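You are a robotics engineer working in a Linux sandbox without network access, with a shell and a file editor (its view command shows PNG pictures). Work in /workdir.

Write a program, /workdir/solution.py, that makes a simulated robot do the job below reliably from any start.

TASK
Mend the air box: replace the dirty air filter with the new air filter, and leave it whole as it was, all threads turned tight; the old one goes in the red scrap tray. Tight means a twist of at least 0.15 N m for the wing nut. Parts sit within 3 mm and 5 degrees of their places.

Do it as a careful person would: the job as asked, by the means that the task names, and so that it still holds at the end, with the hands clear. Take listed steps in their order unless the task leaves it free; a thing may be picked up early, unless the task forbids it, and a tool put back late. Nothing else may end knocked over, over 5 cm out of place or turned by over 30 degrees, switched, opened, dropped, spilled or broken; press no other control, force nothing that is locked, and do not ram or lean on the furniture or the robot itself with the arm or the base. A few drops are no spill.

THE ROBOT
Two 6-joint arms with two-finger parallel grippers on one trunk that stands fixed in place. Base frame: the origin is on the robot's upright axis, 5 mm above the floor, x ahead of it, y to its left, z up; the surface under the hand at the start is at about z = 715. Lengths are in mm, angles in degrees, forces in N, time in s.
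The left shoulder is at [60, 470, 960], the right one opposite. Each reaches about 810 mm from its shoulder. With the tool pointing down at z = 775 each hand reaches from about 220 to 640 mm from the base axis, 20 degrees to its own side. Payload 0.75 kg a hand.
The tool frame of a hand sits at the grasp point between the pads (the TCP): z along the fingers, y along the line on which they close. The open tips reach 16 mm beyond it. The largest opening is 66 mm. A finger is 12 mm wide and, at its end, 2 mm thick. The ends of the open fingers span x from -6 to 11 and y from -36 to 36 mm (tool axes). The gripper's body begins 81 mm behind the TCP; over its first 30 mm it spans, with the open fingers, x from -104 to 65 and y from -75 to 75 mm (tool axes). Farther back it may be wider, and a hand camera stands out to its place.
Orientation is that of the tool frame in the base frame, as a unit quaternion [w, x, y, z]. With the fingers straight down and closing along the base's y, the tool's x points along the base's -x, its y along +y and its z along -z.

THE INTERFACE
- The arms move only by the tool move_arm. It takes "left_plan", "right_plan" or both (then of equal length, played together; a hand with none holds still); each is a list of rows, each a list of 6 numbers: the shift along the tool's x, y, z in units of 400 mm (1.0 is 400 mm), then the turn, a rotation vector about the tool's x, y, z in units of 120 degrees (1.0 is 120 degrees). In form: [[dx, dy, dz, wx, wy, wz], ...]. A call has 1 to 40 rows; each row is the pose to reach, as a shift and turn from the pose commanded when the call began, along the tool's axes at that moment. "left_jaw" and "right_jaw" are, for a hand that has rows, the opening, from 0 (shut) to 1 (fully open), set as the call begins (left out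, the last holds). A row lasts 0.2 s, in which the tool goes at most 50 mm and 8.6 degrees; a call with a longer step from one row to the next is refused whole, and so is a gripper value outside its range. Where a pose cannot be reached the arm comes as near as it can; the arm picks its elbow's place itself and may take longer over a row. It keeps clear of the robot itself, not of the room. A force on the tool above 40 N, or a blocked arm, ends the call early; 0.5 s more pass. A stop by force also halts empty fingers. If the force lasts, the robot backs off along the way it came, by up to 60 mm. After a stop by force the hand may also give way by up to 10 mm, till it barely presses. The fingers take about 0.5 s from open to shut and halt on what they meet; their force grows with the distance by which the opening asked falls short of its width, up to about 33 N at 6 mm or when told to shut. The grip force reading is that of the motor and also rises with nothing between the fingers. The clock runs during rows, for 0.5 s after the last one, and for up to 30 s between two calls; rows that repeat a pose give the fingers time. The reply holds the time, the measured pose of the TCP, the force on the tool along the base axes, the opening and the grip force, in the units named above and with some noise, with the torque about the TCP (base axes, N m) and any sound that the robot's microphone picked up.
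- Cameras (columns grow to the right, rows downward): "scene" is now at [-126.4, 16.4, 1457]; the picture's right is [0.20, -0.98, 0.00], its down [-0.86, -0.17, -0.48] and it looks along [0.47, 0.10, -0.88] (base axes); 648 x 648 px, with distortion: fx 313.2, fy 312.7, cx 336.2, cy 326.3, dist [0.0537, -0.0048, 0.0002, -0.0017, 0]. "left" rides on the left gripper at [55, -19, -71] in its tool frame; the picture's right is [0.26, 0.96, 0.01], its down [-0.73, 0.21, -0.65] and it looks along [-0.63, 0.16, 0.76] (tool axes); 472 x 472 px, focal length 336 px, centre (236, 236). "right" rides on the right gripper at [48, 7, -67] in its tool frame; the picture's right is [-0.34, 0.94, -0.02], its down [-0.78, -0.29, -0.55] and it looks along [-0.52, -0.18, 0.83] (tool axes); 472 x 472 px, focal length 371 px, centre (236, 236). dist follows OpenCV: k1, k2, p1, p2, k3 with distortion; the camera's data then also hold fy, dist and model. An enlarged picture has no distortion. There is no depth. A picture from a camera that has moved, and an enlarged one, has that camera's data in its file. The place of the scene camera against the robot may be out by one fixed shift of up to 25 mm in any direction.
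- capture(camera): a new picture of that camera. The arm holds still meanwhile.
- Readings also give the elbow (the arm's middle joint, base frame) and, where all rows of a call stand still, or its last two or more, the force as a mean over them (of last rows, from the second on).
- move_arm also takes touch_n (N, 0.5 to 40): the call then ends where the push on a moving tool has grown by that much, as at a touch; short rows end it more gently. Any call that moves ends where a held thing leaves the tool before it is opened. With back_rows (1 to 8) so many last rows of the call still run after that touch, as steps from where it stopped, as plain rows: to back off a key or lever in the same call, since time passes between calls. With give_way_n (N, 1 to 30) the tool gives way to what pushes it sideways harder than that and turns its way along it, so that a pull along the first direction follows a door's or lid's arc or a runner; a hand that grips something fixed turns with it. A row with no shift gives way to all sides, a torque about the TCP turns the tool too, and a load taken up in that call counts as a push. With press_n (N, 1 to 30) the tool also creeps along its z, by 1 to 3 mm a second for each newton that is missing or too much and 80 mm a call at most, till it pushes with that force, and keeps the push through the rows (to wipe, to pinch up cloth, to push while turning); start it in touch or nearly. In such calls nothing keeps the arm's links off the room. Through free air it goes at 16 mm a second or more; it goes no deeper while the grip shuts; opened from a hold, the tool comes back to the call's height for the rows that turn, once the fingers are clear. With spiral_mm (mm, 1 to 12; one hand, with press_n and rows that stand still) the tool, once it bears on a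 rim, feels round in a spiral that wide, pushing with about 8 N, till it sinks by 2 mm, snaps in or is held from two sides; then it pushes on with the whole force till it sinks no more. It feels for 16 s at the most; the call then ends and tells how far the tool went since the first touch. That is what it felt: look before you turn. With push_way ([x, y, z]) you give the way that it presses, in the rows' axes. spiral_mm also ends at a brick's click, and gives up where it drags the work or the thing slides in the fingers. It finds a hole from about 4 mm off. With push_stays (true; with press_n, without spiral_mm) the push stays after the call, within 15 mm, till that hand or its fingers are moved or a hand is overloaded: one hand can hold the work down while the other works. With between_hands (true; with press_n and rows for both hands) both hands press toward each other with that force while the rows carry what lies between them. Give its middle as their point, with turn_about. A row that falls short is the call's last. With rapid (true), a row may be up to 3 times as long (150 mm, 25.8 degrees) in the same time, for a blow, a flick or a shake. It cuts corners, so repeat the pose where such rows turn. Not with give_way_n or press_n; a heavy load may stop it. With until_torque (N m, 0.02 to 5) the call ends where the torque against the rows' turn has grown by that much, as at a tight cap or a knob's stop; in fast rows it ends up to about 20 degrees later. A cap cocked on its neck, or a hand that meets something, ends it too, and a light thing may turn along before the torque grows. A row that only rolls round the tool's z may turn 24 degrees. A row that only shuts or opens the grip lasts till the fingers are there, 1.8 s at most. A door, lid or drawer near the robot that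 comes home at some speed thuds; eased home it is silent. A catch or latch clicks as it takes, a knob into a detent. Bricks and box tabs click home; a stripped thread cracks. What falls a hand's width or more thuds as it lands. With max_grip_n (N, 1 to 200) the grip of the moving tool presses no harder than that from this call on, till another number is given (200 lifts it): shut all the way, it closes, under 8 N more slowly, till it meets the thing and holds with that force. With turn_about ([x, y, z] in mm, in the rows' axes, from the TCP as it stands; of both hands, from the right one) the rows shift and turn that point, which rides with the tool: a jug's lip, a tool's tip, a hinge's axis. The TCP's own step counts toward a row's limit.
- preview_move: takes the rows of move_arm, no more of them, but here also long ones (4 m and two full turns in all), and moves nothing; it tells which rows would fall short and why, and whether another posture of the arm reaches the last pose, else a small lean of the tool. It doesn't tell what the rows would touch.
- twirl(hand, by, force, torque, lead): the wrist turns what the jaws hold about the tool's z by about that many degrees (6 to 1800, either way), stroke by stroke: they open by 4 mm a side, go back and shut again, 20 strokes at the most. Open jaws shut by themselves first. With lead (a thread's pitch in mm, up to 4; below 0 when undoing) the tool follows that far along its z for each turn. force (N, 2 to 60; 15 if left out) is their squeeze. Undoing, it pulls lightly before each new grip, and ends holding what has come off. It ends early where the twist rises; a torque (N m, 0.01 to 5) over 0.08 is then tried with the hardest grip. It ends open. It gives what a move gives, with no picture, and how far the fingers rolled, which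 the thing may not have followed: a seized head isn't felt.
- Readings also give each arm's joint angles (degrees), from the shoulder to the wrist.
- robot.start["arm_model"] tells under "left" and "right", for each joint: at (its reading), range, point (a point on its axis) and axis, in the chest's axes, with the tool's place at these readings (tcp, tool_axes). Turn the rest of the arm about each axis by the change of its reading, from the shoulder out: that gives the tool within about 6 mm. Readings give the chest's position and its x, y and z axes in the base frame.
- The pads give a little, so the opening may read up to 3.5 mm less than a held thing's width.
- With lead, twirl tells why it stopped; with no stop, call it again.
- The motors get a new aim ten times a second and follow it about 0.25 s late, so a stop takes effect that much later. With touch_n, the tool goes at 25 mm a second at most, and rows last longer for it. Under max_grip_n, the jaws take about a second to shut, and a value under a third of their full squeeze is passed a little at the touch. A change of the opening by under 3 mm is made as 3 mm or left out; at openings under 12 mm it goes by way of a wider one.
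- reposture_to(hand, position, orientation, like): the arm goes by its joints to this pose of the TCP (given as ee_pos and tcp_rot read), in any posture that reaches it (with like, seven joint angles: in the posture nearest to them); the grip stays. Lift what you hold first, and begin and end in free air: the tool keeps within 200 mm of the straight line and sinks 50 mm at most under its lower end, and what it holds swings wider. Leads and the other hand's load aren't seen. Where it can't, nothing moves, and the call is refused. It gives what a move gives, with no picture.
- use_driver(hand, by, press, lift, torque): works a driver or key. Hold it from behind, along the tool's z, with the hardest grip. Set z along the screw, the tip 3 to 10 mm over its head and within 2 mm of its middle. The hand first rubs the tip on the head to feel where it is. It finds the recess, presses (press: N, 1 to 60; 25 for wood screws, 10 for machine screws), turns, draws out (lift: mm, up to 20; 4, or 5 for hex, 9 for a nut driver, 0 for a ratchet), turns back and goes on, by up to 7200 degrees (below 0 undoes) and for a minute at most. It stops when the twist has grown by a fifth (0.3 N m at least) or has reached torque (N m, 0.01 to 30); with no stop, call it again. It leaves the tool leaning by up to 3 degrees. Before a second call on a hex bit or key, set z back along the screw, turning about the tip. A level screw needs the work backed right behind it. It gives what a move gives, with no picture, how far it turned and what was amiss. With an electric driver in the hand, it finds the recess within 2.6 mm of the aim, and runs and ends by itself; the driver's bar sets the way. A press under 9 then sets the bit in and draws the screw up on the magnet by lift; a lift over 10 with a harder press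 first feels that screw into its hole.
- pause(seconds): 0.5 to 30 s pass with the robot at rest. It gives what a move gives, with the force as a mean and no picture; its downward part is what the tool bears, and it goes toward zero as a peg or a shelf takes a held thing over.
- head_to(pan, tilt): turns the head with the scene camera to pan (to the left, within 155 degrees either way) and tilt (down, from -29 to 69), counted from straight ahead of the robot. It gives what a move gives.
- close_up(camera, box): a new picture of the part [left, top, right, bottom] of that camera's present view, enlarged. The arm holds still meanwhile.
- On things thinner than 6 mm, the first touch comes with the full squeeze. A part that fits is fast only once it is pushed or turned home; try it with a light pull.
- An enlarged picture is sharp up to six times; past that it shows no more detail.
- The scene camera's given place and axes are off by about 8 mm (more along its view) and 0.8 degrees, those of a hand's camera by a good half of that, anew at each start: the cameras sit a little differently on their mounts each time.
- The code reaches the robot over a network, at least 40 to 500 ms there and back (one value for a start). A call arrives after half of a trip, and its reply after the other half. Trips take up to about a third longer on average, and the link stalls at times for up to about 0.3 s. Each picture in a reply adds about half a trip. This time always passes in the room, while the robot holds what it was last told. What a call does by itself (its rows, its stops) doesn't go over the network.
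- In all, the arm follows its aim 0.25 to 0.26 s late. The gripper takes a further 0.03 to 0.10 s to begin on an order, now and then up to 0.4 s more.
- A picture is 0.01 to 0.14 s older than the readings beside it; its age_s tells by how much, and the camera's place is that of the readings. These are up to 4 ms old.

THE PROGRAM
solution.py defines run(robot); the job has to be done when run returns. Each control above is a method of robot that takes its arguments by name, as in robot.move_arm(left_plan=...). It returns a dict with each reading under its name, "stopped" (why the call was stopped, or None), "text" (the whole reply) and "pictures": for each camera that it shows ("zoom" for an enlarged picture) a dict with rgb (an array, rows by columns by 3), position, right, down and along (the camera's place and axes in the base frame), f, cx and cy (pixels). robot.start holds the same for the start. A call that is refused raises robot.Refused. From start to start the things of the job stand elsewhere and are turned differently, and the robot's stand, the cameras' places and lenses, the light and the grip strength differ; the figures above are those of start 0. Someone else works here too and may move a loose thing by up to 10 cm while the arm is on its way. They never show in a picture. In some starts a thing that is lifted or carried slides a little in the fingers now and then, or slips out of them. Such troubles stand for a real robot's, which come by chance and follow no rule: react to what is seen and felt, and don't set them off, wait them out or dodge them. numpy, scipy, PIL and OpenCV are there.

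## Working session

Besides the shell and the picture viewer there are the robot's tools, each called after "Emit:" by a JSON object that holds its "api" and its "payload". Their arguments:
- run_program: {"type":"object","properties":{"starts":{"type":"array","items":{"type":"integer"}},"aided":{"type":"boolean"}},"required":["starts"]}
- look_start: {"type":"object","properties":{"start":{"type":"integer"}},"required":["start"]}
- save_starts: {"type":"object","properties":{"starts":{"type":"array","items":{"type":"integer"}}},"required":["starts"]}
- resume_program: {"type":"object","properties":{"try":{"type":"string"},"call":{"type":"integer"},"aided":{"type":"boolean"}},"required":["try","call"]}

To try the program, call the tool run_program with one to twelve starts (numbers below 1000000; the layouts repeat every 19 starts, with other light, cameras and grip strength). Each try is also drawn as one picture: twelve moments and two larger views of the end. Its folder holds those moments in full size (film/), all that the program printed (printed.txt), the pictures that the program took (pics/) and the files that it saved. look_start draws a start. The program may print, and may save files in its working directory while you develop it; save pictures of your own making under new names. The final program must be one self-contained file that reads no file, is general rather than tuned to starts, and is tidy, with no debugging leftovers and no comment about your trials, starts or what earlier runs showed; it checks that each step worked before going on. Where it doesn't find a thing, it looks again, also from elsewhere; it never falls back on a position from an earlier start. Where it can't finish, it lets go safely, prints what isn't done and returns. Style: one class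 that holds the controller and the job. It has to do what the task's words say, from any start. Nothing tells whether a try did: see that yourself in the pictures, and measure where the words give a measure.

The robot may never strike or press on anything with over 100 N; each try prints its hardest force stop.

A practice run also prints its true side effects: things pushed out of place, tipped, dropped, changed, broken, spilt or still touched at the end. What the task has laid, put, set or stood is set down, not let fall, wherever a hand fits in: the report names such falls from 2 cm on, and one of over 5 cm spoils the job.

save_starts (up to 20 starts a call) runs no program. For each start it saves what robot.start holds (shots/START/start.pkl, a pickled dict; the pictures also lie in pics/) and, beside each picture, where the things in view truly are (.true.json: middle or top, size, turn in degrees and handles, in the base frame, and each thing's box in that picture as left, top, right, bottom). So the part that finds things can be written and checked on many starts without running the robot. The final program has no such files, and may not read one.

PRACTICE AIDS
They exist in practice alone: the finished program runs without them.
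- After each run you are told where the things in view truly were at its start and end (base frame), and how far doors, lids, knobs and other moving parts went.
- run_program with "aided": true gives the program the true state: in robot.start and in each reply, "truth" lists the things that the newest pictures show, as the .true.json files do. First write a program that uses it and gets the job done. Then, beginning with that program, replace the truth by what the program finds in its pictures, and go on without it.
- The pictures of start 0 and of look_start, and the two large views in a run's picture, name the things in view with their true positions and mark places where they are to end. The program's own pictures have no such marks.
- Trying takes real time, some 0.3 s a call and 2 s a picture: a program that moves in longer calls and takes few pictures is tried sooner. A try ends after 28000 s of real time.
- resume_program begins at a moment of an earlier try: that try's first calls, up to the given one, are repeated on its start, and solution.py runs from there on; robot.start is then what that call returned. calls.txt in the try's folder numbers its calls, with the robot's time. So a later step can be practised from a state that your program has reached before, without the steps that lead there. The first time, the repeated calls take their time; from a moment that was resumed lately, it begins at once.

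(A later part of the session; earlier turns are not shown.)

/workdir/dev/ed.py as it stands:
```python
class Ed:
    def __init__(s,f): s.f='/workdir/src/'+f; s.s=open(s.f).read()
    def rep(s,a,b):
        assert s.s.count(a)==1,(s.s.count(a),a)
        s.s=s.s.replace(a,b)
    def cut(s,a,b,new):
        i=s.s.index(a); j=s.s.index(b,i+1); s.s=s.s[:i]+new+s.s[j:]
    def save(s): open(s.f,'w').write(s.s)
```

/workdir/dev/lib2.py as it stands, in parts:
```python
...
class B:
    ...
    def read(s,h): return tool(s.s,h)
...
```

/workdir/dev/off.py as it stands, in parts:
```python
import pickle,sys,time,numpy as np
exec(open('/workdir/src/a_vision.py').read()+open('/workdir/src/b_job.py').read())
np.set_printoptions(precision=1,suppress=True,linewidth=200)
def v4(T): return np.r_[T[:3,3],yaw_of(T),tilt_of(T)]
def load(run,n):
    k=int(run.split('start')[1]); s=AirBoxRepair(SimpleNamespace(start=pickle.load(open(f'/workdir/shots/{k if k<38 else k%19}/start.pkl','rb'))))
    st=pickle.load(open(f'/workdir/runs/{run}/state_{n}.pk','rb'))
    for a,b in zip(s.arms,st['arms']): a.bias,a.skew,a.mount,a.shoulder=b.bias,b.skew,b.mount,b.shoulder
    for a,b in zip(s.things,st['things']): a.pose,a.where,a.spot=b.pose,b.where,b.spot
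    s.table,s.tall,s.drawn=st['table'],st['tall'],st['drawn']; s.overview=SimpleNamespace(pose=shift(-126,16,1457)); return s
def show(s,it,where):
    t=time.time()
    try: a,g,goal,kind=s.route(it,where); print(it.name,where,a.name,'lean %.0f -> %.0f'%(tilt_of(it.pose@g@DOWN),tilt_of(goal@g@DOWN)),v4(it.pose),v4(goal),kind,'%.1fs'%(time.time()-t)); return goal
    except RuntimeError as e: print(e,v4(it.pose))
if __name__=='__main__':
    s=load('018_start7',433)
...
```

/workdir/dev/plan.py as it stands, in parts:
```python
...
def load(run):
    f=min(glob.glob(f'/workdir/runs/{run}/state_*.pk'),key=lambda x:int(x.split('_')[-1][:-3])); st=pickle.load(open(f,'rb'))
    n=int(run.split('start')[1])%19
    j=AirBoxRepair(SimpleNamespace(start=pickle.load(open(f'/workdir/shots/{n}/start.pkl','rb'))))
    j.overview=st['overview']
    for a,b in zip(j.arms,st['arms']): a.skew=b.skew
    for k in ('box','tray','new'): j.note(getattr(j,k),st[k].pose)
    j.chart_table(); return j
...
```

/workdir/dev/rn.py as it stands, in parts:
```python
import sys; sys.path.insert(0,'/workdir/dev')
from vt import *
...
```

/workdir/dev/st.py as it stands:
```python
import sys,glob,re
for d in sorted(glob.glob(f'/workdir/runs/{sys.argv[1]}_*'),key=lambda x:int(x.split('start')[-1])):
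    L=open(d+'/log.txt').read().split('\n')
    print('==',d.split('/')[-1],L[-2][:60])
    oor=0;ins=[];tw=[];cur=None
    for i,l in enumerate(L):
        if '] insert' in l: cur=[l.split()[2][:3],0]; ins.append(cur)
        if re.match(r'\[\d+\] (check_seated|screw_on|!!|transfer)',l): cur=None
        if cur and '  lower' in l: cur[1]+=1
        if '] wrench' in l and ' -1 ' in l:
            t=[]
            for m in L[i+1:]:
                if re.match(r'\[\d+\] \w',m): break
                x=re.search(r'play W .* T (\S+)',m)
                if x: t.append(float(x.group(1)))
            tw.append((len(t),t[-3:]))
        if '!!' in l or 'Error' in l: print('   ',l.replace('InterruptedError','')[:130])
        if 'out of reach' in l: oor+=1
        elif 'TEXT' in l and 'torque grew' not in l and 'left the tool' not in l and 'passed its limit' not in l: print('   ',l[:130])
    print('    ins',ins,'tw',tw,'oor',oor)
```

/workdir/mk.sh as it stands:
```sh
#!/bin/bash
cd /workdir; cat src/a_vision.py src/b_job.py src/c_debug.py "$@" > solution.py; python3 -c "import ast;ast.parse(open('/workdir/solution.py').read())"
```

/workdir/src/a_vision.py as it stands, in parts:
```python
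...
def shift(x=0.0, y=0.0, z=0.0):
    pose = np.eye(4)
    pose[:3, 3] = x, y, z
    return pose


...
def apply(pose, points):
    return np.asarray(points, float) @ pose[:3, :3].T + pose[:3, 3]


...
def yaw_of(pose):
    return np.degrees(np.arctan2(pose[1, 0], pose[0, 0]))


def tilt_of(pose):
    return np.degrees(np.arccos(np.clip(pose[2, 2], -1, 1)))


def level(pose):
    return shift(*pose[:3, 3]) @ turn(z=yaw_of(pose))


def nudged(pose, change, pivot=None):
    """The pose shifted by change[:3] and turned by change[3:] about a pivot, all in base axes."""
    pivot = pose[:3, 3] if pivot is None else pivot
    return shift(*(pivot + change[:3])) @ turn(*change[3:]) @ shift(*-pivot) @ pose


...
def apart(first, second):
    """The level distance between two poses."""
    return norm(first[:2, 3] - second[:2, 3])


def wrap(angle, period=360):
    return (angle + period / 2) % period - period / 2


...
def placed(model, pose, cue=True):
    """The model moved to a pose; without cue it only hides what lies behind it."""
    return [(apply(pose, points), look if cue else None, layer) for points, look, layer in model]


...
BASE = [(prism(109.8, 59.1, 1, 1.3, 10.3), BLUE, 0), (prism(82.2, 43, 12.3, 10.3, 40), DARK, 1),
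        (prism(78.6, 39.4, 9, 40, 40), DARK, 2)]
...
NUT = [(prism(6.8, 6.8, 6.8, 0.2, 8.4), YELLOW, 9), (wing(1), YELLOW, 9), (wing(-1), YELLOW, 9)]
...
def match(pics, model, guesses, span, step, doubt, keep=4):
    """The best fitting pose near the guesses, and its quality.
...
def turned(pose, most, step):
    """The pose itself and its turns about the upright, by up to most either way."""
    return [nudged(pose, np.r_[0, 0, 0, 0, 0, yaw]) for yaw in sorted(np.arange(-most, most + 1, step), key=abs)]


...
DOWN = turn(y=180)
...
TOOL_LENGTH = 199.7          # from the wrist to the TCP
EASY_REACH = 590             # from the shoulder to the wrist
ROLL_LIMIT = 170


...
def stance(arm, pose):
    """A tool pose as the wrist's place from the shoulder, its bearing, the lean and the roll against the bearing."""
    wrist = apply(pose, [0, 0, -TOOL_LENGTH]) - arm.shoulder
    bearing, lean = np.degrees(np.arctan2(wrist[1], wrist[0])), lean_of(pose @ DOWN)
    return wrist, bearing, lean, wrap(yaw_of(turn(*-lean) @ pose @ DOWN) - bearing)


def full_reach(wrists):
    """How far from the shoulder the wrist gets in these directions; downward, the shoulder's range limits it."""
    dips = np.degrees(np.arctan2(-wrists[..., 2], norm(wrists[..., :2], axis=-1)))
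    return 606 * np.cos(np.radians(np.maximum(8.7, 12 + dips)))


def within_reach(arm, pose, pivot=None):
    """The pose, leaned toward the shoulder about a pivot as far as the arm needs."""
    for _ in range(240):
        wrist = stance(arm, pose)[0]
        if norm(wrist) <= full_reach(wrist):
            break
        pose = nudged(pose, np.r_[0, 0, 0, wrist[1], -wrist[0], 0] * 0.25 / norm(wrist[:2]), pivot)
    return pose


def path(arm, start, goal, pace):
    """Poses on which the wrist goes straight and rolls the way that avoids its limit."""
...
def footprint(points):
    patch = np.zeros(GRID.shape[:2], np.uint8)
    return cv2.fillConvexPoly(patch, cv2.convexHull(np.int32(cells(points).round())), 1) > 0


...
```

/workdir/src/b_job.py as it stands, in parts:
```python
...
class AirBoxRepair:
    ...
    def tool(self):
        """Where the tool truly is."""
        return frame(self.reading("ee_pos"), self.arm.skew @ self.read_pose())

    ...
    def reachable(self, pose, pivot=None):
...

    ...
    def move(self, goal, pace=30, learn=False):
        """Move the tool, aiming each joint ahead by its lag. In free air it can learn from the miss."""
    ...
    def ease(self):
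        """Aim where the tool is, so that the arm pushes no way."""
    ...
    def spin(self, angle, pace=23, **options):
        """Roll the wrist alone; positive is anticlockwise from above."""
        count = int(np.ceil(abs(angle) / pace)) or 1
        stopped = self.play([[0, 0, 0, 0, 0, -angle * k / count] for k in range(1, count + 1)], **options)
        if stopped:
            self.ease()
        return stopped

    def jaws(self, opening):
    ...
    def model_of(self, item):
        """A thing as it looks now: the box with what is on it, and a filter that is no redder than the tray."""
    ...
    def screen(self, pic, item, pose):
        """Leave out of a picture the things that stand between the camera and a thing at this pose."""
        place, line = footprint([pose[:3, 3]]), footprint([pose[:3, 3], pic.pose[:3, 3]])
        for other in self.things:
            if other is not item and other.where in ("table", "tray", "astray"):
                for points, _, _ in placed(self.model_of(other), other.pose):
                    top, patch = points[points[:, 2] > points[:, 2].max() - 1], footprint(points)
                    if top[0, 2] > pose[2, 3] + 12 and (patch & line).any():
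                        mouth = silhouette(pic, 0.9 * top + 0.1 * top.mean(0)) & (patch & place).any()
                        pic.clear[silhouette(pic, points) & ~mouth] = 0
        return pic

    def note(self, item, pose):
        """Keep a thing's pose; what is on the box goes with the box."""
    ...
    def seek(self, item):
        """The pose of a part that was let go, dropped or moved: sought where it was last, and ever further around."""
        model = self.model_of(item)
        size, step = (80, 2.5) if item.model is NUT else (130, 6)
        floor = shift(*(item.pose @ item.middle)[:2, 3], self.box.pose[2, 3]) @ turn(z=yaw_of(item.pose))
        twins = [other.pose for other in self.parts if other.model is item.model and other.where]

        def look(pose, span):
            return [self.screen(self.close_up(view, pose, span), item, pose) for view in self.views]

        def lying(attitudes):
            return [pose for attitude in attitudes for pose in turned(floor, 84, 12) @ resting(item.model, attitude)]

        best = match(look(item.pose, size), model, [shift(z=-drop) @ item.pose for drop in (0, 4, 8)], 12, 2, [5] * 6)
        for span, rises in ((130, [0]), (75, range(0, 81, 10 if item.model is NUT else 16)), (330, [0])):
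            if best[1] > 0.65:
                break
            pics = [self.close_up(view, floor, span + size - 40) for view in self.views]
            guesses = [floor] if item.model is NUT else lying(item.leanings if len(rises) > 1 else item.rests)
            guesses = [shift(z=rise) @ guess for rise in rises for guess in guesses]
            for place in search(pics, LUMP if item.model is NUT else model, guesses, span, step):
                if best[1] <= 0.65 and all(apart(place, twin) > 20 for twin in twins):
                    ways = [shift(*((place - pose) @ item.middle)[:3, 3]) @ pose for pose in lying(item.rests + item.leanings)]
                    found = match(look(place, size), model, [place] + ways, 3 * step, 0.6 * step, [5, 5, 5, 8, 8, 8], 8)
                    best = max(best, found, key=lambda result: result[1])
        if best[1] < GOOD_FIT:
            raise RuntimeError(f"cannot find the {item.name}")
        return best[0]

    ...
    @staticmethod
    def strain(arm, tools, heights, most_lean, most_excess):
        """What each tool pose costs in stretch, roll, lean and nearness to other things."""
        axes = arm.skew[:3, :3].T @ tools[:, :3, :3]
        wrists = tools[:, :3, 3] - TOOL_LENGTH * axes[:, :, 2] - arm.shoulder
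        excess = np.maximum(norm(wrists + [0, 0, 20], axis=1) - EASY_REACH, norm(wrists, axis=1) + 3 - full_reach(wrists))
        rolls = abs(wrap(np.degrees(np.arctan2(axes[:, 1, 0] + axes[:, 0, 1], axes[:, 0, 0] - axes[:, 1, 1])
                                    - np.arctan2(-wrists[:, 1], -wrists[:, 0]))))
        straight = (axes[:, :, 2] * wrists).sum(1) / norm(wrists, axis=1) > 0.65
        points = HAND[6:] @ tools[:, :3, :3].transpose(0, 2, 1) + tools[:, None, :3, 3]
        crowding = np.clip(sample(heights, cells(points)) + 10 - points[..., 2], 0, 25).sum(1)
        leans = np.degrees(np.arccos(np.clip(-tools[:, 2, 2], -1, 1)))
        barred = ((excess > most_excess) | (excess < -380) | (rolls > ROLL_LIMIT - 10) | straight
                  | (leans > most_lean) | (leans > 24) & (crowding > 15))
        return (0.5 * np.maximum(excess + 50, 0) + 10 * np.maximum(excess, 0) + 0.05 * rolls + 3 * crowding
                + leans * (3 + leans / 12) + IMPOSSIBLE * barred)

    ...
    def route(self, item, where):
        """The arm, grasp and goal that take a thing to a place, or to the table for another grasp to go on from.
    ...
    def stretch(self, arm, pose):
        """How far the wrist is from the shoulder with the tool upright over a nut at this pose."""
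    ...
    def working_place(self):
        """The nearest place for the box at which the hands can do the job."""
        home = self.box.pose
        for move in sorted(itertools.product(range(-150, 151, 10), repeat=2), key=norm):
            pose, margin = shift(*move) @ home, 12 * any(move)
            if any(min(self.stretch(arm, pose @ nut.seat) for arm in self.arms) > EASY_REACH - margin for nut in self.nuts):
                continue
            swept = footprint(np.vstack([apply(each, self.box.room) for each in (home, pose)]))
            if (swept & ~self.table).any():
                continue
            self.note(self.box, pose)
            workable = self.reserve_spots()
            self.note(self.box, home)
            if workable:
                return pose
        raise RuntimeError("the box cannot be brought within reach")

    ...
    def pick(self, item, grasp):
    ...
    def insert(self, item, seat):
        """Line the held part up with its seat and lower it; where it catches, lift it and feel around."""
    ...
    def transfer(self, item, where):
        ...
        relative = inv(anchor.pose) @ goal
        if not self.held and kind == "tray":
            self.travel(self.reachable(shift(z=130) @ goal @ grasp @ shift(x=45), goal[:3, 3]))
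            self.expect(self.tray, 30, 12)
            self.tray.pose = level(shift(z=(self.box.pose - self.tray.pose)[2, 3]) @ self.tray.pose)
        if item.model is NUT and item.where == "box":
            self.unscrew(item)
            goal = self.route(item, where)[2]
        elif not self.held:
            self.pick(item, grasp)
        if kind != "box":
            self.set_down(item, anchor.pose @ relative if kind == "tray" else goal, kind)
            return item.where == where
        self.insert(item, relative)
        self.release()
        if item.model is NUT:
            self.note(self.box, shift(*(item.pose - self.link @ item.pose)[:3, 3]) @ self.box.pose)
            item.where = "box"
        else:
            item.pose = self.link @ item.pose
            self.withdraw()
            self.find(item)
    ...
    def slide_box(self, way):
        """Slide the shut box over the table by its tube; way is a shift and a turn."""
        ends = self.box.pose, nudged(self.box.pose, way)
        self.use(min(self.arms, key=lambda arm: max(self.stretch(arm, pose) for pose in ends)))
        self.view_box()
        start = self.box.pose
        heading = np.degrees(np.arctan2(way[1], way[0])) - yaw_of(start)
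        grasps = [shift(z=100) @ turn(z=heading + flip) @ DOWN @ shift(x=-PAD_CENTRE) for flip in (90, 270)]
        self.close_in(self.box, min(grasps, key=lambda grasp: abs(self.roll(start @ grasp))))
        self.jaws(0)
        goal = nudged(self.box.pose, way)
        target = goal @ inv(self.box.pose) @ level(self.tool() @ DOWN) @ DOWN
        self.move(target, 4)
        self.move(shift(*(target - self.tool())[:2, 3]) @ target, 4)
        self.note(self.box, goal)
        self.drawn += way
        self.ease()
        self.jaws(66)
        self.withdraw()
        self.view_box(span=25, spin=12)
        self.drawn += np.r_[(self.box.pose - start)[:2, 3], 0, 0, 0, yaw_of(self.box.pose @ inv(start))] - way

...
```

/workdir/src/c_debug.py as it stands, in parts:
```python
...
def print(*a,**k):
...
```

```bash
cd /workdir && cp -r src src_029 && cat > /tmp/e.py <<'EOF'
import sys; sys.path.insert(0,'/workdir/dev')
from ed import Ed
e=Ed('a_vision.py')
e.rep('''    for _ in range(240):
        wrist = stance(arm, pose)[0]
        if norm(wrist) <= full_reach(wrist):
            break
        pose = nudged(pose, np.r_[0, 0, 0, wrist[1], -wrist[0], 0] * 0.25 / norm(wrist[:2]), pivot)
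    return pose
''','''    for _ in range(180):
        wrist = stance(arm, pose)[0]
        if norm(wrist) <= full_reach(wrist):
            return pose
        pose = nudged(pose, np.r_[0, 0, 0, wrist[1], -wrist[0], 0] * 0.25 / norm(wrist[:2]), pivot)
    raise InterruptedError(f"the {arm.name} arm cannot reach that far")
''')
e.rep('''EASY_REACH = 590             # from the shoulder to the wrist
''','''EASY_REACH = 590             # from the shoulder to the wrist
LEANING_REACH = 712          # from the shoulder to the TCP of a leaning tool
''')
e.save()
e=Ed('b_job.py')
e.rep('''            if other is not item and other.where in ("table", "tray", "astray"):
                for points, _, _ in placed(self.model_of(other), other.pose):
''','''            if other is not item and other.where in ("table", "tray", "astray"):
                hollow = other is self.tray or other is self.box and self.cover.where != "box"
                model = BASE if other is self.box and hollow else self.model_of(other)
                for points, _, _ in placed(model, other.pose):
''')
e.rep('''& (patch & place).any()
''','''& (hollow and (patch & place).any())
''')
e.rep('''    def strain(arm, tools, heights, most_lean, most_excess):''','''    def strain(arm, tools, heights, most_lean, most_excess):''')
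e.rep('''        barred = ((excess > most_excess) | (excess < -380) | (rolls > ROLL_LIMIT - 10) | straight
                  | (leans > most_lean) | (leans > 24) & (crowding > 15))
''','''        too_far = excess > most_excess * (norm(tools[:, :3, 3] - arm.shoulder, axis=1) < LEANING_REACH)
        barred = (too_far | (excess < -380) | (rolls > ROLL_LIMIT - 10) | straight
                  | (leans > most_lean) | (leans > 24) & (crowding > 15))
''')
e.rep('''        elif not self.held:
            self.pick(item, grasp)
''','''        elif not self.held:
            hid_box = item.where == "astray" and apart(item.pose, self.box.pose) < 100
            self.pick(item, grasp)
            if hid_box and kind == "box":
                return False
''')
e.cut('''        goal = nudged(self.box.pose, way)
''','''        self.ease()
        self.jaws(66)''','''        gripped = self.tool()
        target = nudged(level(gripped @ DOWN) @ DOWN, way, self.box.pose[:3, 3])
        with suppress(InterruptedError):  # friction alone can stop an outstretched arm
            self.move(target, 4)
            self.move(shift(*(target - self.tool())[:2, 3]) @ target, 4)
        way = slide_between(gripped, self.tool())
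        self.note(self.box, nudged(self.box.pose, way))
        self.drawn += way
''')
e.rep('''np.r_[(self.box.pose - start)[:2, 3], 0, 0, 0, yaw_of(self.box.pose @ inv(start))] - way''','''slide_between(start, self.box.pose) - way''')
e.save()
e=Ed('a_vision.py')
e.rep('''def wrap(angle''','''def slide_between(first, second):
    """The level shift and the turn about the upright from one pose to another."""
    return np.r_[(second - first)[:2, 3], 0, 0, 0, yaw_of(second @ inv(first))]


def wrap(angle''')
e.save()
EOF
python3 /tmp/e.py && ./mk.sh && cat > dev/off2.py <<'EOF'
import sys,glob,re
sys.path.insert(0,'/workdir/dev')
exec(open('/workdir/dev/off.py').read().split("if __name__")[0])
from multiprocessing import Pool
cv2.setNumThreads(1)
def one(run):
    import io,contextlib
    ns=sorted(int(f.split('_')[-1][:-3]) for f in glob.glob(f'/workdir/runs/{run}/state_*.pk'))
    s=load(run,ns[1]); o=io.StringIO()
    with contextlib.redirect_stdout(o):
        try:
            p=s.working_place(); print(run,'drag',(p-s.box.pose)[:2,3]); s.note(s.box,p)
            for it,w in ((s.old,'tray'),(s.new,'box')):
                for k in range(3):
                    a,g,goal,kind=s.route(it,w); s.arm=a
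                    print('   ',it.name,a.name,kind,'lean %.0f %.0f'%tuple(tilt_of(s.reachable(x@g)@DOWN) for x in (it.pose,goal)),end=';')
                    if kind==w: break
                    it.pose,it.where=goal,'table'
        except Exception as e: print(run,repr(e))
    return o.getvalue()
if __name__=='__main__':
    runs={}
    for d in sorted(glob.glob('/workdir/runs/0[12]*_start*')):
        r=d.split('/')[-1]
        if r[:3] in sys.argv[1:]: runs[int(r.split('start')[1])]=r
    with Pool(4) as P:
        for t in P.imap(one,[runs[k] for k in sorted(runs)]): print(t.replace('\n',' '))
EOF
nproc; ls runs | cut -c1-3 | uniq -c | tr '\n' ' '; timeout 550 python3 dev/off2.py 018 027 029
```

```text
2
      1 002       3 004       1 005       2 006       2 007       1 008       1 009       1 010       1 011       2 012       1 013       1 014       1 015       1 016       8 017       8 018       1 019       1 020       1 021       1 022       1 023       1 024       1 025       1 026      10 027       2 028       8 029 029_start0 drag [0. 0.]     dirty filter left tray lean 0 0;    new filter right box lean 0 0;
018_start2 drag [0. 0.]     dirty filter left tray lean 0 0;    new filter right box lean 0 0;
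018_start3 drag [0. 0.]     dirty filter left tray lean 0 0;    new filter right table lean 0 0;    new filter left box lean 0 0;
018_start4 drag [0. 0.]     dirty filter left tray lean 0 0;    new filter right box lean 14 14;
018_start5 drag [0. 0.]     dirty filter right table lean 0 0;    dirty filter left tray lean 0 0;    new filter right box lean 0 0;
018_start6 RuntimeError('the box cannot be brought within reach') 
018_start7 drag [0. 0.]     dirty filter right table lean 14 14;    dirty filter left tray lean 14 15;    new filter right box lean 0 0;
018_start8 RuntimeError('the box cannot be brought within reach') 
018_start9 drag [0. 0.]     dirty filter left tray lean 0 0;    new filter right table lean 0 0;    new filter left box lean 0 0;
027_start10 drag [0. 0.]     dirty filter left tray lean 0 0;    new filter right table lean 0 0;    new filter left box lean 0 0;
027_start11 drag [0. 0.]     dirty filter right tray lean 14 21;    new filter right box lean 0 0;
027_start12 drag [-20. -40.]     dirty filter right table lean 7 7;    dirty filter left tray lean 0 0;    new filter right box lean 0 0;
029_start13 drag [-50.  50.]     dirty filter left tray lean 0 0;    new filter right table lean 15 14;    new filter left box lean 0 0;
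029_start14 drag [0. 0.]     dirty filter left tray lean 0 0;    new filter right box lean 0 0;
027_start15 drag [-60.   0.]     dirty filter left tray lean 7 7;    new filter right box lean 0 0;
029_start16 drag [-10.  10.]     dirty filter left tray lean 0 0;    new filter right table lean 17 7;    new filter left box lean 14 14;
029_start17 drag [0. 0.]     dirty filter left tray lean 0 0;    new filter left box lean 23 7;
029_start18 drag [-60.  50.]     dirty filter left tray lean 0 0;    new filter right table lean 0 0;    new filter left box lean 0 0;
029_start20 drag [0. 0.]     dirty filter left tray lean 0 0;    new filter right box lean 0 0;
029_start22 drag [0. 0.]     dirty filter left tray lean 0 0;    new filter right table lean 0 0;    new filter left box lean 0 0;
```

```bash
cd /workdir && for k in 6 8; do grep -h 'working_place\|route\|PRINT' runs/018_start$k/log.txt | cut -c1-220 | head -14; ls -d runs/*_start$k; done; cat > /tmp/t.py <<'EOF'
import glob
exec(open('/workdir/dev/off.py').read().split("if __name__")[0])
for run in ('018_start6','018_start8'):
    ns=sorted(int(f.split('_')[-1][:-3]) for f in glob.glob(f'/workdir/runs/{run}/state_*.pk'))
    s=load(run,ns[1])
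    print(run,ns[:3],v4(s.box.pose),v4(s.tray.pose),v4(s.new.pose),s.arms[0].shoulder)
    for it,w in zip(s.parts,("tray","box","table","table","table")): show(s,it,w)
    print([[s.stretch(a,s.box.pose@n.seat) for a in s.arms] for n in s.nuts])
EOF
python3 /tmp/t.py
```

```text
[23]   working_place [292.   -8.9 715.7  82.3   0. ] [292.   -8.9 715.7  82.3   0. ] [None, None, array([440., -90.,  75.]), array([420.,  80.,  90.]), array([ 320., -210.,   60.])]
[23]   route first wing nut left lean 0 [420.   80.  715.7  90.    0. ] table
[143]   route first wing nut left lean 0 [ 430.    80.   718.6 -105.     0. ] table
[156]   route second wing nut right lean 0 [ 320.  -200.   718.6   90.     0. ] table
[272]   route second wing nut right lean 0 [ 310.  -190.   716.9  -90.     0. ] table
[286]   route cover right lean 0 [440.  -90.  716.9  75.    0. ] table
[305]   route cover right lean 0 [440.  -90.  716.9  75.    0. ] table
[318]   route dirty filter left lean 0 [312.7 301.1 719.7  88.    0. ] tray
[350]   route new filter right lean 0 [289.4  -5.9 730.9  83.3   0. ] box
[400]   route cover right lean 0 [291.4  -6.3 755.3  82.8   0. ] box
[447]   route first wing nut left lean 0 [300.3  56.9 800.6 -97.3   0. ] box
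[491] PRINT Starting over: the first wing nut is not where it was.
[504]   route first wing nut left lean 0 [295.3  63.3 805.7 -97.7   0. ] box
[520] PRINT Starting over: the fingers met something at the first wing nut.
runs/006_start6
runs/017_start6
runs/018_start6
[26]   working_place [289.8  36.9 716.7  90.7   0. ] [289.8  36.9 716.7  90.7   0. ] [None, None, array([440.,  50.,  90.]), array([320., 190.,   0.]), array([ 340., -140.,   90.])]
[26]   route first wing nut left lean 0 [320.  190.  716.7   0.    0. ] table
[141]   route first wing nut left lean 0 [ 300.   190.   717.4 -165.     0. ] table
[155]   route second wing nut right lean 0 [ 340.  -150.   717.4   90.     0. ] table
[272]   route second wing nut right lean 0 [ 330.  -140.   715.3  -60.     0. ] table
[285]   route cover left lean 0 [440.   50.  715.3  90.    0. ] table
[305]   route cover left lean 0 [440.   50.  715.3  90.    0. ] table
[318]   route dirty filter left lean 0 [280.3 314.5 720.7 100.3   0. ] tray
[347]   route new filter right lean 0 [292.5  41.4 729.3  91.9   0. ] box
[393]   route cover left lean 0 [294.7  41.3 754.8  91.3   0. ] box
[441]   route first wing nut left lean 0 [ 288.2  100.7  802.8 -163.5    0. ] box
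[462] PRINT Starting over: the arm was stopped: stopped in row 3 (left hand): the force on the tool passed its limit at 40 N (the readings are from after the stop); the commanded pose is now the measured one.
[465]   route first wing nut left lean 0 [ 288.2  100.7  802.8 -163.5    0. ] box
[469] PRINT Starting over: the first wing nut is not where it was.
runs/004_start8
runs/018_start8
018_start6 [23, 156, 286] [283.8   0.5 718.6  82.8   0. ] [312.7 301.1 715.7  88.    0. ] [ 493.5 -274.6  715.7  101.6    0. ] [ 60.  470.  960.2]
dirty filter tray left lean 0 -> 0 [283.8   0.5 732.6  82.8   0. ] [312.7 301.1 719.7  88.    0. ] tray 0.1s
new filter box right lean 0 -> 0 [ 493.5 -274.6  715.7  101.6    0. ] [283.8   0.5 732.6  82.8   0. ] box 0.0s
cover table right lean 0 -> 0 [283.8   0.5 758.6  82.8   0. ] [430.  -90.  718.6  90.    0. ] table 0.1s
first wing nut table left lean 0 -> 0 [ 431.    78.9  718.2 -105.     0. ] [ 420.    80.   718.6 -105.     0. ] table 0.1s
second wing nut table right lean 0 -> 0 [275.8 -63.  804.6  82.8   0. ] [ 320.  -200.   718.6   90.     0. ] table 0.1s
[[np.float64(470.56050391388374), np.float64(597.380125524356)], [np.float64(575.3225308613528), np.float64(476.7714349670916)]]
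018_start8 [26, 155, 285] [289.6  36.1 717.4  91.3   0. ] [280.3 314.5 716.7 100.3   0. ] [ 466.4 -159.5  716.7   -5.7    0. ] [ 59.9 470.1 960.1]
dirty filter tray left lean 0 -> 0 [289.6  36.1 731.4  91.3   0. ] [280.3 314.5 720.7 100.3   0. ] tray 0.0s
new filter box right lean 0 -> 0 [ 466.4 -159.5  716.7   -5.7    0. ] [289.6  36.1 731.4  91.3   0. ] box 0.0s
cover table left lean 0 -> 0 [289.6  36.1 757.4  91.3   0. ] [440.   50.  717.4  90.    0. ] table 0.1s
first wing nut table left lean 0 -> 0 [ 304.4  186.2  715.  -164.8    0. ] [ 290.   190.   717.4 -165.     0. ] table 0.1s
second wing nut table right lean 0 -> 0 [291.1 -27.9 803.4  91.3   0. ] [ 340.  -150.   717.4   90.     0. ] table 0.1s
[[np.float64(431.4564940017676), np.float64(623.4691538551658)], [np.float64(543.28374706145), np.float64(509.00402115596097)]]
```

```bash
cd /workdir && cat > /tmp/e.py <<'EOF'
import sys; sys.path.insert(0,'/workdir/dev')
from ed import Ed
e=Ed('b_job.py')
e.rep('''        best = match(look(item.pose, size), model, [shift(z=-drop) @ item.pose for drop in (0, 4, 8)], 12, 2, [5] * 6)
''','''        near = [shift(z=-drop) @ pose for drop in (0, 4, 8) for pose in turned(item.pose, 84 * (item.model is NUT), 12)]
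        best = match(look(item.pose, size), model, near, 12, 2, [5] * 6, 8)
''')
e.rep('''        home = self.box.pose
        for move''','''        home = self.box.pose
        blocked = ~self.table & ~footprint(apply(home, self.box.room))
        for move''')
e.rep('''(swept & ~self.table).any()''','''(swept & blocked).any()''')
e.save()
EOF
python3 /tmp/e.py && ./mk.sh
```

```text
(no output)
```

Emit:
{"api": "run_program", "payload": {"starts": [21,23,24,25,26,27,28,35,37,32], "aided": true}}

```text
start 21: the program ran to its end; ended at 1437 s after 998 calls; force stops 0; side effects: none; picture: runs/030_start21/film.png
truly, at the start (base frame, mm): black air box middle [277.0, -25.0, 766.0], turned -94.0 degrees; new air filter middle [411.0, -217.0, 748.0], turned 124.0 degrees; grey air box cover middle [277.0, -25.0, 793.0], turned -94.0 degrees; wing nut middle [282.0, 38.0, 809.0], turned -94.0 degrees; wing nut middle [272.0, -89.0, 809.0], turned -94.0 degrees; scrap top [306.0, 224.0, 724.0], turned -91.0 degrees; red scrap tray middle [306.0, 224.0, 738.0], turned -91.0 degrees; valve spring middle [526.0, -80.0, 739.0], turned -87.0 degrees; T-handle scraper middle [734.0, 245.0, 915.0], turned 162.0 degrees; small rag middle [702.0, -87.0, 898.0], its own corners [[641.0, -57.0, 891.0], [663.0, -131.0, 877.0], [763.0, -117.0, 910.0], [744.0, -38.0, 902.0]], 79% lying open; cream-handled pick middle [730.0, 219.0, 914.0], turned -20.0 degrees; narrow oily rag middle [721.0, 12.0, 901.0], its own corners [[645.0, 1.0, 888.0], [716.0, -65.0, 896.0], [791.0, 20.0, 921.0], [717.0, 86.0, 916.0]], 76% lying open; air box leaflet middle [520.0, 443.0, 854.0], turned -88.0 degrees
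truly, at the end (base frame, mm): black air box middle [276.0, -25.0, 766.0], turned -95.0 degrees; grey air box cover middle [276.0, -24.0, 793.0], turned -95.0 degrees; wing nut middle [282.0, 39.0, 809.0], turned 120.0 degrees; wing nut middle [270.0, -89.0, 809.0], turned 26.0 degrees; dirty air filter middle [307.0, 221.0, 752.0], turned -92.0 degrees; scrap top [306.0, 224.0, 724.0], turned -91.0 degrees; yellow cloth middle [262.0, -513.0, 738.0], its own corners [[204.0, -453.0, 721.0], [243.0, -543.0, 721.0], [354.0, -594.0, 721.0], [374.0, -483.0, 730.0]], 24% lying open; air box leaflet middle [520.0, 443.0, 854.0], turned -88.0 degrees; red scrap tray middle [306.0, 224.0, 738.0], turned -91.0 degrees; blue tray middle [488.0, -549.0, 734.0], turned -90.0 degrees

start 23: the program ran to its end; ended at 1327 s after 987 calls; force stops 0; side effects: none; picture: runs/030_start23/film.png
truly, at the start (base frame, mm): black air box middle [404.0, 36.0, 762.0], turned -160.0 degrees; new air filter middle [416.0, -225.0, 745.0], turned 11.0 degrees; grey air box cover middle [404.0, 36.0, 790.0], turned -160.0 degrees; wing nut middle [464.0, 57.0, 805.0], turned -160.0 degrees; wing nut middle [344.0, 14.0, 805.0], turned -160.0 degrees; scrap top [347.0, 324.0, 721.0], turned -66.0 degrees; red scrap tray middle [347.0, 324.0, 734.0], turned -66.0 degrees; T-handle scraper middle [794.0, 259.0, 911.0], turned 178.0 degrees; valve spring middle [589.0, -47.0, 736.0], turned -94.0 degrees; air box leaflet middle [572.0, 497.0, 850.0], turned -87.0 degrees; cream-handled pick middle [798.0, 232.0, 910.0], turned -4.0 degrees; narrow oily rag middle [784.0, 55.0, 898.0], its own corners [[708.0, 43.0, 884.0], [781.0, -22.0, 892.0], [854.0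, 64.0, 918.0], [779.0, 129.0, 912.0]], 76% lying open
truly, at the end (base frame, mm): black air box middle [402.0, 37.0, 762.0], turned -160.0 degrees; grey air box cover middle [402.0, 36.0, 790.0], turned -160.0 degrees; wing nut middle [462.0, 59.0, 805.0], turned 88.0 degrees; wing nut middle [342.0, 15.0, 805.0], turned 23.0 degrees; dirty air filter middle [349.0, 323.0, 749.0], turned 114.0 degrees; scrap top [347.0, 324.0, 721.0], turned -66.0 degrees; yellow cloth middle [338.0, -481.0, 734.0], its own corners [[279.0, -421.0, 718.0], [320.0, -510.0, 718.0], [431.0, -559.0, 718.0], [449.0, -448.0, 727.0]], 24% lying open; red scrap tray middle [347.0, 324.0, 734.0], turned -66.0 degrees; air box leaflet middle [572.0, 497.0, 850.0], turned -87.0 degrees

start 24: the program ran to its end; ended at 1839 s after 1096 calls; force stops 0; side effects: none; picture: runs/030_start24/film.png
truly, at the start (base frame, mm): black air box middle [418.0, -56.0, 760.0], turned -145.0 degrees; new air filter middle [367.0, -282.0, 743.0], turned 12.0 degrees; grey air box cover middle [418.0, -56.0, 788.0], turned -145.0 degrees; wing nut middle [470.0, -19.0, 803.0], turned -145.0 degrees; wing nut middle [365.0, -94.0, 803.0], turned -145.0 degrees; scrap top [554.0, 280.0, 719.0], turned -83.0 degrees; valve spring middle [501.0, -316.0, 734.0], turned -160.0 degrees; small rag middle [677.0, -308.0, 893.0], its own corners [[642.0, -249.0, 885.0], [620.0, -323.0, 872.0], [711.0, -366.0, 904.0], [739.0, -290.0, 896.0]], 79% lying open; narrow oily rag middle [747.0, -235.0, 896.0], its own corners [[677.0, -202.0, 882.0], [701.0, -297.0, 890.0], [810.0, -267.0, 916.0], [784.0, -172.0, 910.0]], 76% lying open
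truly, at the end (base frame, mm): black air box middle [420.0, -61.0, 760.0], turned -147.0 degrees; new air filter middle [419.0, -61.0, 757.0], turned 34.0 degrees; grey air box cover middle [420.0, -61.0, 788.0], turned -147.0 degrees; wing nut middle [473.0, -26.0, 803.0], turned -9.0 degrees; wing nut middle [366.0, -96.0, 803.0], turned -91.0 degrees; dirty air filter middle [558.0, 282.0, 747.0], turned -111.0 degrees; scrap top [554.0, 280.0, 719.0], turned -83.0 degrees; blue tray middle [219.0, -606.0, 729.0], turned -121.0 degrees; valve spring middle [501.0, -316.0, 734.0], turned -160.0 degrees; small rag middle [677.0, -308.0, 893.0], its own corners [[642.0, -249.0, 885.0], [620.0, -323.0, 872.0], [711.0, -366.0, 904.0], [739.0, -290.0, 896.0]], 79% lying open

start 25: the program ran to its end; ended at 1531 s after 1035 calls; force stops 0; side effects: none; picture: runs/030_start25/film.png
truly, at the start (base frame, mm): black air box middle [286.0, -2.0, 759.0], turned -97.0 degrees; new air filter middle [489.0, -265.0, 741.0], turned -78.0 degrees; grey air box cover middle [286.0, -2.0, 786.0], turned -97.0 degrees; wing nut middle [294.0, 61.0, 802.0], turned -97.0 degrees; wing nut middle [278.0, -66.0, 802.0], turned -97.0 degrees; scrap top [307.0, 310.0, 717.0], turned -92.0 degrees; red scrap tray middle [307.0, 310.0, 731.0], turned -92.0 degrees; T-handle scraper middle [767.0, 265.0, 907.0], turned 178.0 degrees; air box leaflet middle [544.0, 434.0, 846.0], turned -90.0 degrees; cream-handled pick middle [770.0, 239.0, 906.0], turned -4.0 degrees; valve spring middle [580.0, -85.0, 732.0], turned -47.0 degrees; narrow oily rag middle [738.0, 29.0, 894.0], its own corners [[662.0, 19.0, 880.0], [733.0, -48.0, 889.0], [809.0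, 35.0, 914.0], [736.0, 102.0, 909.0]], 76% lying open; small rag middle [719.0, -71.0, 891.0], its own corners [[658.0, -40.0, 883.0], [679.0, -114.0, 870.0], [779.0, -102.0, 903.0], [761.0, -22.0, 894.0]], 79% lying open; yellow cloth middle [274.0, -491.0, 730.0], its own corners [[216.0, -430.0, 714.0], [254.0, -520.0, 714.0], [364.0, -573.0, 714.0], [386.0, -462.0, 723.0]], 24% lying open; cylinder head middle [781.0, 399.0, 953.0], turned -89.0 degrees
truly, at the end (base frame, mm): black air box middle [283.0, -2.0, 759.0], turned -98.0 degrees; grey air box cover middle [283.0, -2.0, 786.0], turned -98.0 degrees; wing nut middle [292.0, 62.0, 802.0], turned 116.0 degrees; wing nut middle [273.0, -65.0, 802.0], turned 6.0 degrees; dirty air filter middle [305.0, 306.0, 745.0], turned -93.0 degrees; yellow cloth middle [274.0, -491.0, 730.0], its own corners [[216.0, -430.0, 714.0], [254.0, -520.0, 714.0], [364.0, -573.0, 714.0], [386.0, -462.0, 723.0]], 24% lying open; red scrap tray middle [307.0, 310.0, 731.0], turned -92.0 degrees; air box leaflet middle [544.0, 434.0, 846.0], turned -90.0 degrees

start 26: the program ran to its end; ended at 1584 s after 1097 calls; force stops 0; side effects: none; picture: runs/030_start26/film.png
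truly, at the start (base frame, mm): black air box middle [461.0, 10.0, 762.0], turned -176.0 degrees; new air filter middle [437.0, -313.0, 744.0], turned -14.0 degrees; grey air box cover middle [461.0, 10.0, 789.0], turned -176.0 degrees; wing nut middle [525.0, 15.0, 805.0], turned -176.0 degrees; wing nut middle [398.0, 6.0, 805.0], turned -176.0 degrees; scrap top [671.0, 255.0, 720.0], turned -103.0 degrees; valve spring middle [577.0, -306.0, 735.0], turned -143.0 degrees; small rag middle [697.0, -335.0, 894.0], its own corners [[668.0, -273.0, 887.0], [639.0, -344.0, 873.0], [725.0, -397.0, 906.0], [760.0, -323.0, 898.0]], 79% lying open; narrow oily rag middle [774.0, -269.0, 898.0], its own corners [[708.0, -230.0, 884.0], [722.0, -326.0, 892.0], [833.0, -307.0, 918.0], [817.0, -210.0, 912.0]], 76% lying open
truly, at the end (base frame, mm): black air box middle [462.0, 7.0, 762.0], turned -179.0 degrees; new air filter middle [462.0, 6.0, 758.0], turned 180.0 degrees; grey air box cover middle [462.0, 7.0, 789.0], turned -180.0 degrees; wing nut middle [526.0, 7.0, 805.0], turned -13.0 degrees; wing nut middle [398.0, 6.0, 805.0], turned -7.0 degrees; dirty air filter middle [682.0, 264.0, 748.0], turned -179.0 degrees; scrap top [671.0, 255.0, 720.0], turned -103.0 degrees; blue tray middle [240.0, -560.0, 730.0], turned -129.0 degrees; small rag middle [697.0, -335.0, 894.0], its own corners [[668.0, -273.0, 887.0], [639.0, -344.0, 873.0], [725.0, -397.0, 906.0], [760.0, -323.0, 898.0]], 79% lying open

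start 27: the program ran to its end; ended at 1368 s after 941 calls; force stops 0; side effects: none; picture: runs/030_start27/film.png
truly, at the start (base frame, mm): black air box middle [294.0, 41.0, 762.0], turned -90.0 degrees; new air filter middle [468.0, -157.0, 745.0], turned 173.0 degrees; grey air box cover middle [294.0, 41.0, 790.0], turned -90.0 degrees; wing nut middle [294.0, 105.0, 805.0], turned -90.0 degrees; wing nut middle [294.0, -23.0, 805.0], turned -90.0 degrees; scrap top [288.0, 320.0, 721.0], turned -80.0 degrees; air box leaflet middle [482.0, 445.0, 849.0], turned -81.0 degrees; T-handle scraper middle [739.0, 263.0, 911.0], turned 179.0 degrees; red scrap tray middle [288.0, 320.0, 734.0], turned -80.0 degrees; cream-handled pick middle [743.0, 237.0, 910.0], turned -4.0 degrees; cylinder head middle [753.0, 398.0, 956.0], turned -88.0 degrees; valve spring middle [594.0, -179.0, 736.0], turned -98.0 degrees; small rag middle [726.0, -47.0, 894.0], its own corners [[662.0, -24.0, 887.0], [693.0, -95.0, 873.0], [790.0, -69.0, 906.0], [761.0, 7.0, 898.0]], 79% lying open; narrow oily rag middle [732.0, 54.0, 898.0], its own corners [[658.0, 34.0, 884.0], [737.0, -23.0, 892.0], [801.0, 71.0, 918.0], [719.0, 127.0, 912.0]], 76% lying open; low wooden stool middle [786.0, 358.0, 811.0], turned -88.0 degrees
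truly, at the end (base frame, mm): black air box middle [293.0, 42.0, 762.0], turned -90.0 degrees; grey air box cover middle [293.0, 42.0, 790.0], turned -90.0 degrees; wing nut middle [293.0, 106.0, 805.0], turned -58.0 degrees; wing nut middle [293.0, -22.0, 805.0], turned 105.0 degrees; dirty air filter middle [289.0, 311.0, 749.0], turned -81.0 degrees; scrap top [288.0, 320.0, 721.0], turned -80.0 degrees; air box leaflet middle [482.0, 445.0, 849.0], turned -81.0 degrees; red scrap tray middle [288.0, 320.0, 734.0], turned -80.0 degrees; yellow cloth middle [345.0, -525.0, 734.0], its own corners [[279.0, -473.0, 717.0], [330.0, -557.0, 717.0], [446.0, -594.0, 717.0], [451.0, -481.0, 726.0]], 24% lying open

start 28: the program ran to its end; ended at 1584 s after 1016 calls; force stops 0; side effects: none; picture: runs/030_start28/film.png
truly, at the start (base frame, mm): black air box middle [382.0, 104.0, 766.0], turned -101.0 degrees; new air filter middle [574.0, -206.0, 749.0], turned -7.0 degrees; grey air box cover middle [382.0, 104.0, 794.0], turned -101.0 degrees; wing nut middle [394.0, 167.0, 809.0], turned -101.0 degrees; wing nut middle [370.0, 41.0, 809.0], turned -101.0 degrees; scrap top [382.0, 321.0, 725.0], turned -103.0 degrees; red scrap tray middle [382.0, 321.0, 738.0], turned -103.0 degrees; air box leaflet middle [608.0, 507.0, 854.0], turned -89.0 degrees; T-handle scraper middle [830.0, 253.0, 915.0], turned 177.0 degrees; valve spring middle [618.0, -79.0, 740.0], turned -117.0 degrees; cylinder head middle [847.0, 387.0, 960.0], turned -90.0 degrees; cream-handled pick middle [832.0, 227.0, 914.0], turned -5.0 degrees
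truly, at the end (base frame, mm): black air box middle [379.0, 109.0, 766.0], turned -102.0 degrees; grey air box cover middle [380.0, 109.0, 794.0], turned -102.0 degrees; wing nut middle [392.0, 171.0, 809.0], turned 110.0 degrees; wing nut middle [366.0, 46.0, 809.0], turned 2.0 degrees; dirty air filter middle [385.0, 321.0, 753.0], turned -102.0 degrees; scrap top [382.0, 321.0, 725.0], turned -103.0 degrees; red scrap tray middle [382.0, 321.0, 738.0], turned -103.0 degrees; yellow cloth middle [357.0, -476.0, 738.0], its own corners [[299.0, -416.0, 722.0], [339.0, -506.0, 722.0], [449.0, -557.0, 722.0], [469.0, -446.0, 730.0]], 24% lying open; air box leaflet middle [608.0, 507.0, 854.0], turned -89.0 degrees

start 35: the program ran to its end; ended at 1670 s after 1237 calls; force stops 0; side effects: none; picture: runs/030_start35/film.png
truly, at the start (base frame, mm): black air box middle [429.0, 88.0, 763.0], turned -79.0 degrees; new air filter middle [618.0, -152.0, 745.0], turned -78.0 degrees; grey air box cover middle [429.0, 88.0, 790.0], turned -79.0 degrees; wing nut middle [417.0, 151.0, 805.0], turned -79.0 degrees; wing nut middle [440.0, 25.0, 805.0], turned -79.0 degrees; scrap top [421.0, 428.0, 721.0], turned -107.0 degrees; red scrap tray middle [421.0, 428.0, 734.0], turned -107.0 degrees; air box leaflet middle [633.0, 490.0, 850.0], turned -88.0 degrees; T-handle scraper middle [856.0, 294.0, 911.0], turned 179.0 degrees; cream-handled pick middle [860.0, 268.0, 910.0], turned -4.0 degrees; cylinder head middle [870.0, 429.0, 957.0], turned -88.0 degrees
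truly, at the end (base frame, mm): black air box middle [443.0, 69.0, 763.0], turned -74.0 degrees; grey air box cover middle [443.0, 70.0, 790.0], turned -74.0 degrees; wing nut middle [426.0, 131.0, 805.0], turned 124.0 degrees; wing nut middle [460.0, 8.0, 805.0], turned 21.0 degrees; dirty air filter middle [426.0, 432.0, 749.0], turned -106.0 degrees; scrap top [421.0, 428.0, 721.0], turned -107.0 degrees; red scrap tray middle [421.0, 428.0, 734.0], turned -107.0 degrees; yellow cloth middle [404.0, -448.0, 734.0], its own corners [[344.0, -389.0, 718.0], [386.0, -478.0, 718.0], [498.0, -526.0, 718.0], [515.0, -414.0, 727.0]], 24% lying open; air box leaflet middle [633.0, 490.0, 850.0], turned -88.0 degrees

start 37: the program ran to its end; ended at 1629 s after 1116 calls; force stops 0; side effects: none; picture: runs/030_start37/film.png
truly, at the start (base frame, mm): black air box middle [526.0, 115.0, 756.0], turned -42.0 degrees; new air filter middle [401.0, -171.0, 739.0], turned 116.0 degrees; grey air box cover middle [526.0, 115.0, 784.0], turned -42.0 degrees; wing nut middle [478.0, 158.0, 799.0], turned -42.0 degrees; scrap top [367.0, 386.0, 715.0], turned -99.0 degrees; red scrap tray middle [367.0, 386.0, 728.0], turned -99.0 degrees; valve spring middle [544.0, -77.0, 730.0], turned -33.0 degrees; air box leaflet middle [579.0, 515.0, 844.0], turned -87.0 degrees; T-handle scraper middle [824.0, 294.0, 905.0], turned -180.0 degrees; cream-handled pick middle [828.0, 268.0, 904.0], turned -2.0 degrees; narrow oily rag middle [782.0, 107.0, 892.0], its own corners [[706.0, 95.0, 878.0], [778.0, 30.0, 886.0], [852.0, 115.0, 912.0], [777.0, 180.0, 906.0]], 76% lying open; small rag middle [765.0, 7.0, 889.0], its own corners [[703.0, 36.0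, 881.0], [726.0, -37.0, 868.0], [826.0, -22.0, 900.0], [806.0, 56.0, 892.0]], 79% lying open; cylinder head middle [834.0, 429.0, 951.0], turned -87.0 degrees
truly, at the end (base frame, mm): black air box middle [525.0, 117.0, 756.0], turned -47.0 degrees; grey air box cover middle [525.0, 118.0, 784.0], turned -47.0 degrees; wing nut middle [481.0, 164.0, 799.0], turned 102.0 degrees; wing nut middle [569.0, 71.0, 799.0], turned 121.0 degrees; dirty air filter middle [368.0, 382.0, 743.0], turned 82.0 degrees; scrap top [367.0, 386.0, 715.0], turned -99.0 degrees; red scrap tray middle [367.0, 386.0, 728.0], turned -99.0 degrees; yellow cloth middle [331.0, -425.0, 728.0], its own corners [[272.0, -365.0, 712.0], [312.0, -455.0, 712.0], [424.0, -505.0, 712.0], [442.0, -393.0, 721.0]], 24% lying open; air box leaflet middle [579.0, 515.0, 844.0], turned -87.0 degrees

start 32: the program ran to its end; ended at 1626 s after 1018 calls; force stops 1, the hardest at 40 N; side effects: none; picture: runs/030_start32/film.png
truly, at the start (base frame, mm): black air box middle [454.0, 52.0, 759.0], turned -42.0 degrees; new air filter middle [595.0, -163.0, 742.0], turned 98.0 degrees; grey air box cover middle [454.0, 52.0, 787.0], turned -42.0 degrees; wing nut middle [406.0, 95.0, 802.0], turned -42.0 degrees; wing nut middle [501.0, 9.0, 802.0], turned -42.0 degrees; scrap top [332.0, 340.0, 718.0], turned -73.0 degrees; red scrap tray middle [332.0, 340.0, 731.0], turned -73.0 degrees; air box leaflet middle [537.0, 494.0, 846.0], turned -76.0 degrees
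truly, at the end (base frame, mm): black air box middle [446.0, 57.0, 759.0], turned -42.0 degrees; grey air box cover middle [447.0, 56.0, 787.0], turned -42.0 degrees; wing nut middle [399.0, 100.0, 802.0], turned 49.0 degrees; wing nut middle [494.0, 14.0, 803.0], turned 91.0 degrees; dirty air filter middle [339.0, 336.0, 746.0], turned -72.0 degrees; scrap top [332.0, 340.0, 718.0], turned -73.0 degrees; red scrap tray middle [332.0, 340.0, 731.0], turned -73.0 degrees; air box leaflet middle [537.0, 494.0, 846.0], turned -76.0 degrees; yellow cloth middle [493.0, -465.0, 731.0], its own corners [[424.0, -418.0, 715.0], [481.0, -498.0, 715.0], [600.0, -524.0, 715.0], [596.0, -411.0, 723.0]], 24% lying open
truly, parts that move: scooter wheel turns from 0 (shut) to 360 (open) degrees: 0 at the start, 0 to 0 on the way, 0 at the end
```

```bash
cd /workdir; python3 dev/st.py 030; grep -h 'PRINT The new\|PRINT Stopped' runs/030_*/log.txt | cut -c1-80; ls runs/030_start21 | grep -v 'jpg\|state_'
```

```text
== 030_start21 [998] END real 1563 cpu 119
    [509] !! transfer ('the cover slipped out of the fingers') 
    ins [['new', 1], ['cov', 0], ['cov', 1], ['fir', 1], ['sec', 2]] tw [(9, [0.47, 0.42, 0.51]), (10, [0.42, 0.48, 0.52])] oor 0
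== 030_start23 [987] END real 1424 cpu 102
    ins [['new', 1], ['cov', 1], ['fir', 1], ['sec', 1]] tw [(10, [0.48, 0.42, 0.51]), (8, [0.35, 0.42, 0.04]), (6, [0.45, 0.45, 0.51])] oor 1
== 030_start24 [1096] END real 4344 cpu 111
    ins [['new', 1], ['cov', 1], ['fir', 1], ['sec', 1]] tw [(14, [0.43, 0.5, 0.53]), (13, [0.44, 0.54, 0.62])] oor 1
== 030_start25 [1035] END real 1639 cpu 118
    [802] !! transfer ('the second wing nut is not where it was') 
    ins [['new', 1], ['cov', 1], ['fir', 1], ['sec', 1]] tw [(9, [0.46, 0.48, 0.51]), (12, [0.48, 0.48, 0.5])] oor 0
== 030_start26 [1097] END real 3957 cpu 123
    [434] !! transfer ('the dirty filter has moved') 
    ins [['new', 1], ['cov', 1], ['fir', 1], ['sec', 2]] tw [(12, [0.48, 0.45, 0.54]), (9, [0.46, 0.5, 0.52])] oor 0
== 030_start27 [941] END real 1462 cpu 98
    ins [['new', 1], ['cov', 1], ['fir', 1], ['sec', 1]] tw [(11, [0.43, 0.44, 0.54]), (14, [0.46, 0.47, 0.59])] oor 0
== 030_start28 [1016] END real 1645 cpu 106
    ins [['new', 1], ['cov', 1], ['fir', 2], ['sec', 1]] tw [(12, [0.47, 0.44, 0.48]), (21, [0.47, 0.44, 0.56])] oor 0
== 030_start32 [1018] END real 1680 cpu 112
    ins [['new', 1], ['cov', 1], ['fir', 1], ['sec', 1]] tw [(15, [0.43, 0.51, 0.52]), (13, [0.45, 0.46, 0.55])] oor 0
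== 030_start35 [1237] END real 1794 cpu 119
    [459] !! transfer ('the new filter has moved') 
    ins [['new', 2], ['cov', 1], ['fir', 1], ['sec', 1]] tw [(13, [0.42, 0.56, 0.47]), (3, [0.06, 0.13, -0.01]), (26, [0.04, 0.08, 0.05]), (26, [0.04, 0.02, 0.02]), (8, [0.42, 0.47, 0.5])] oor 0
== 030_start37 [1116] END real 1736 cpu 114
    ins [['new', 1], ['cov', 1], ['fir', 2], ['sec', 1]] tw [(16, [0.47, 0.47, 0.51]), (13, [0.43, 0.53, 0.49])] oor 1
[998] PRINT The new filter is in, the box is shut and tight, and the dirty filte
[987] PRINT The new filter is in, the box is shut and tight, and the dirty filte
[1096] PRINT The new filter is in, the box is shut and tight, and the dirty filt
[1035] PRINT The new filter is in, the box is shut and tight, and the dirty filt
[1097] PRINT The new filter is in, the box is shut and tight, and the dirty filt
[941] PRINT The new filter is in, the box is shut and tight, and the dirty filte
[1016] PRINT The new filter is in, the box is shut and tight, and the dirty filt
[1018] PRINT The new filter is in, the box is shut and tight, and the dirty filt
[1237] PRINT The new filter is in, the box is shut and tight, and the dirty filt
[1116] PRINT The new filter is in, the box is shut and tight, and the dirty filt
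calls.txt
film
film.png
log.txt
pics
printed.txt
rec.pk
solution.py
trace.pk
```

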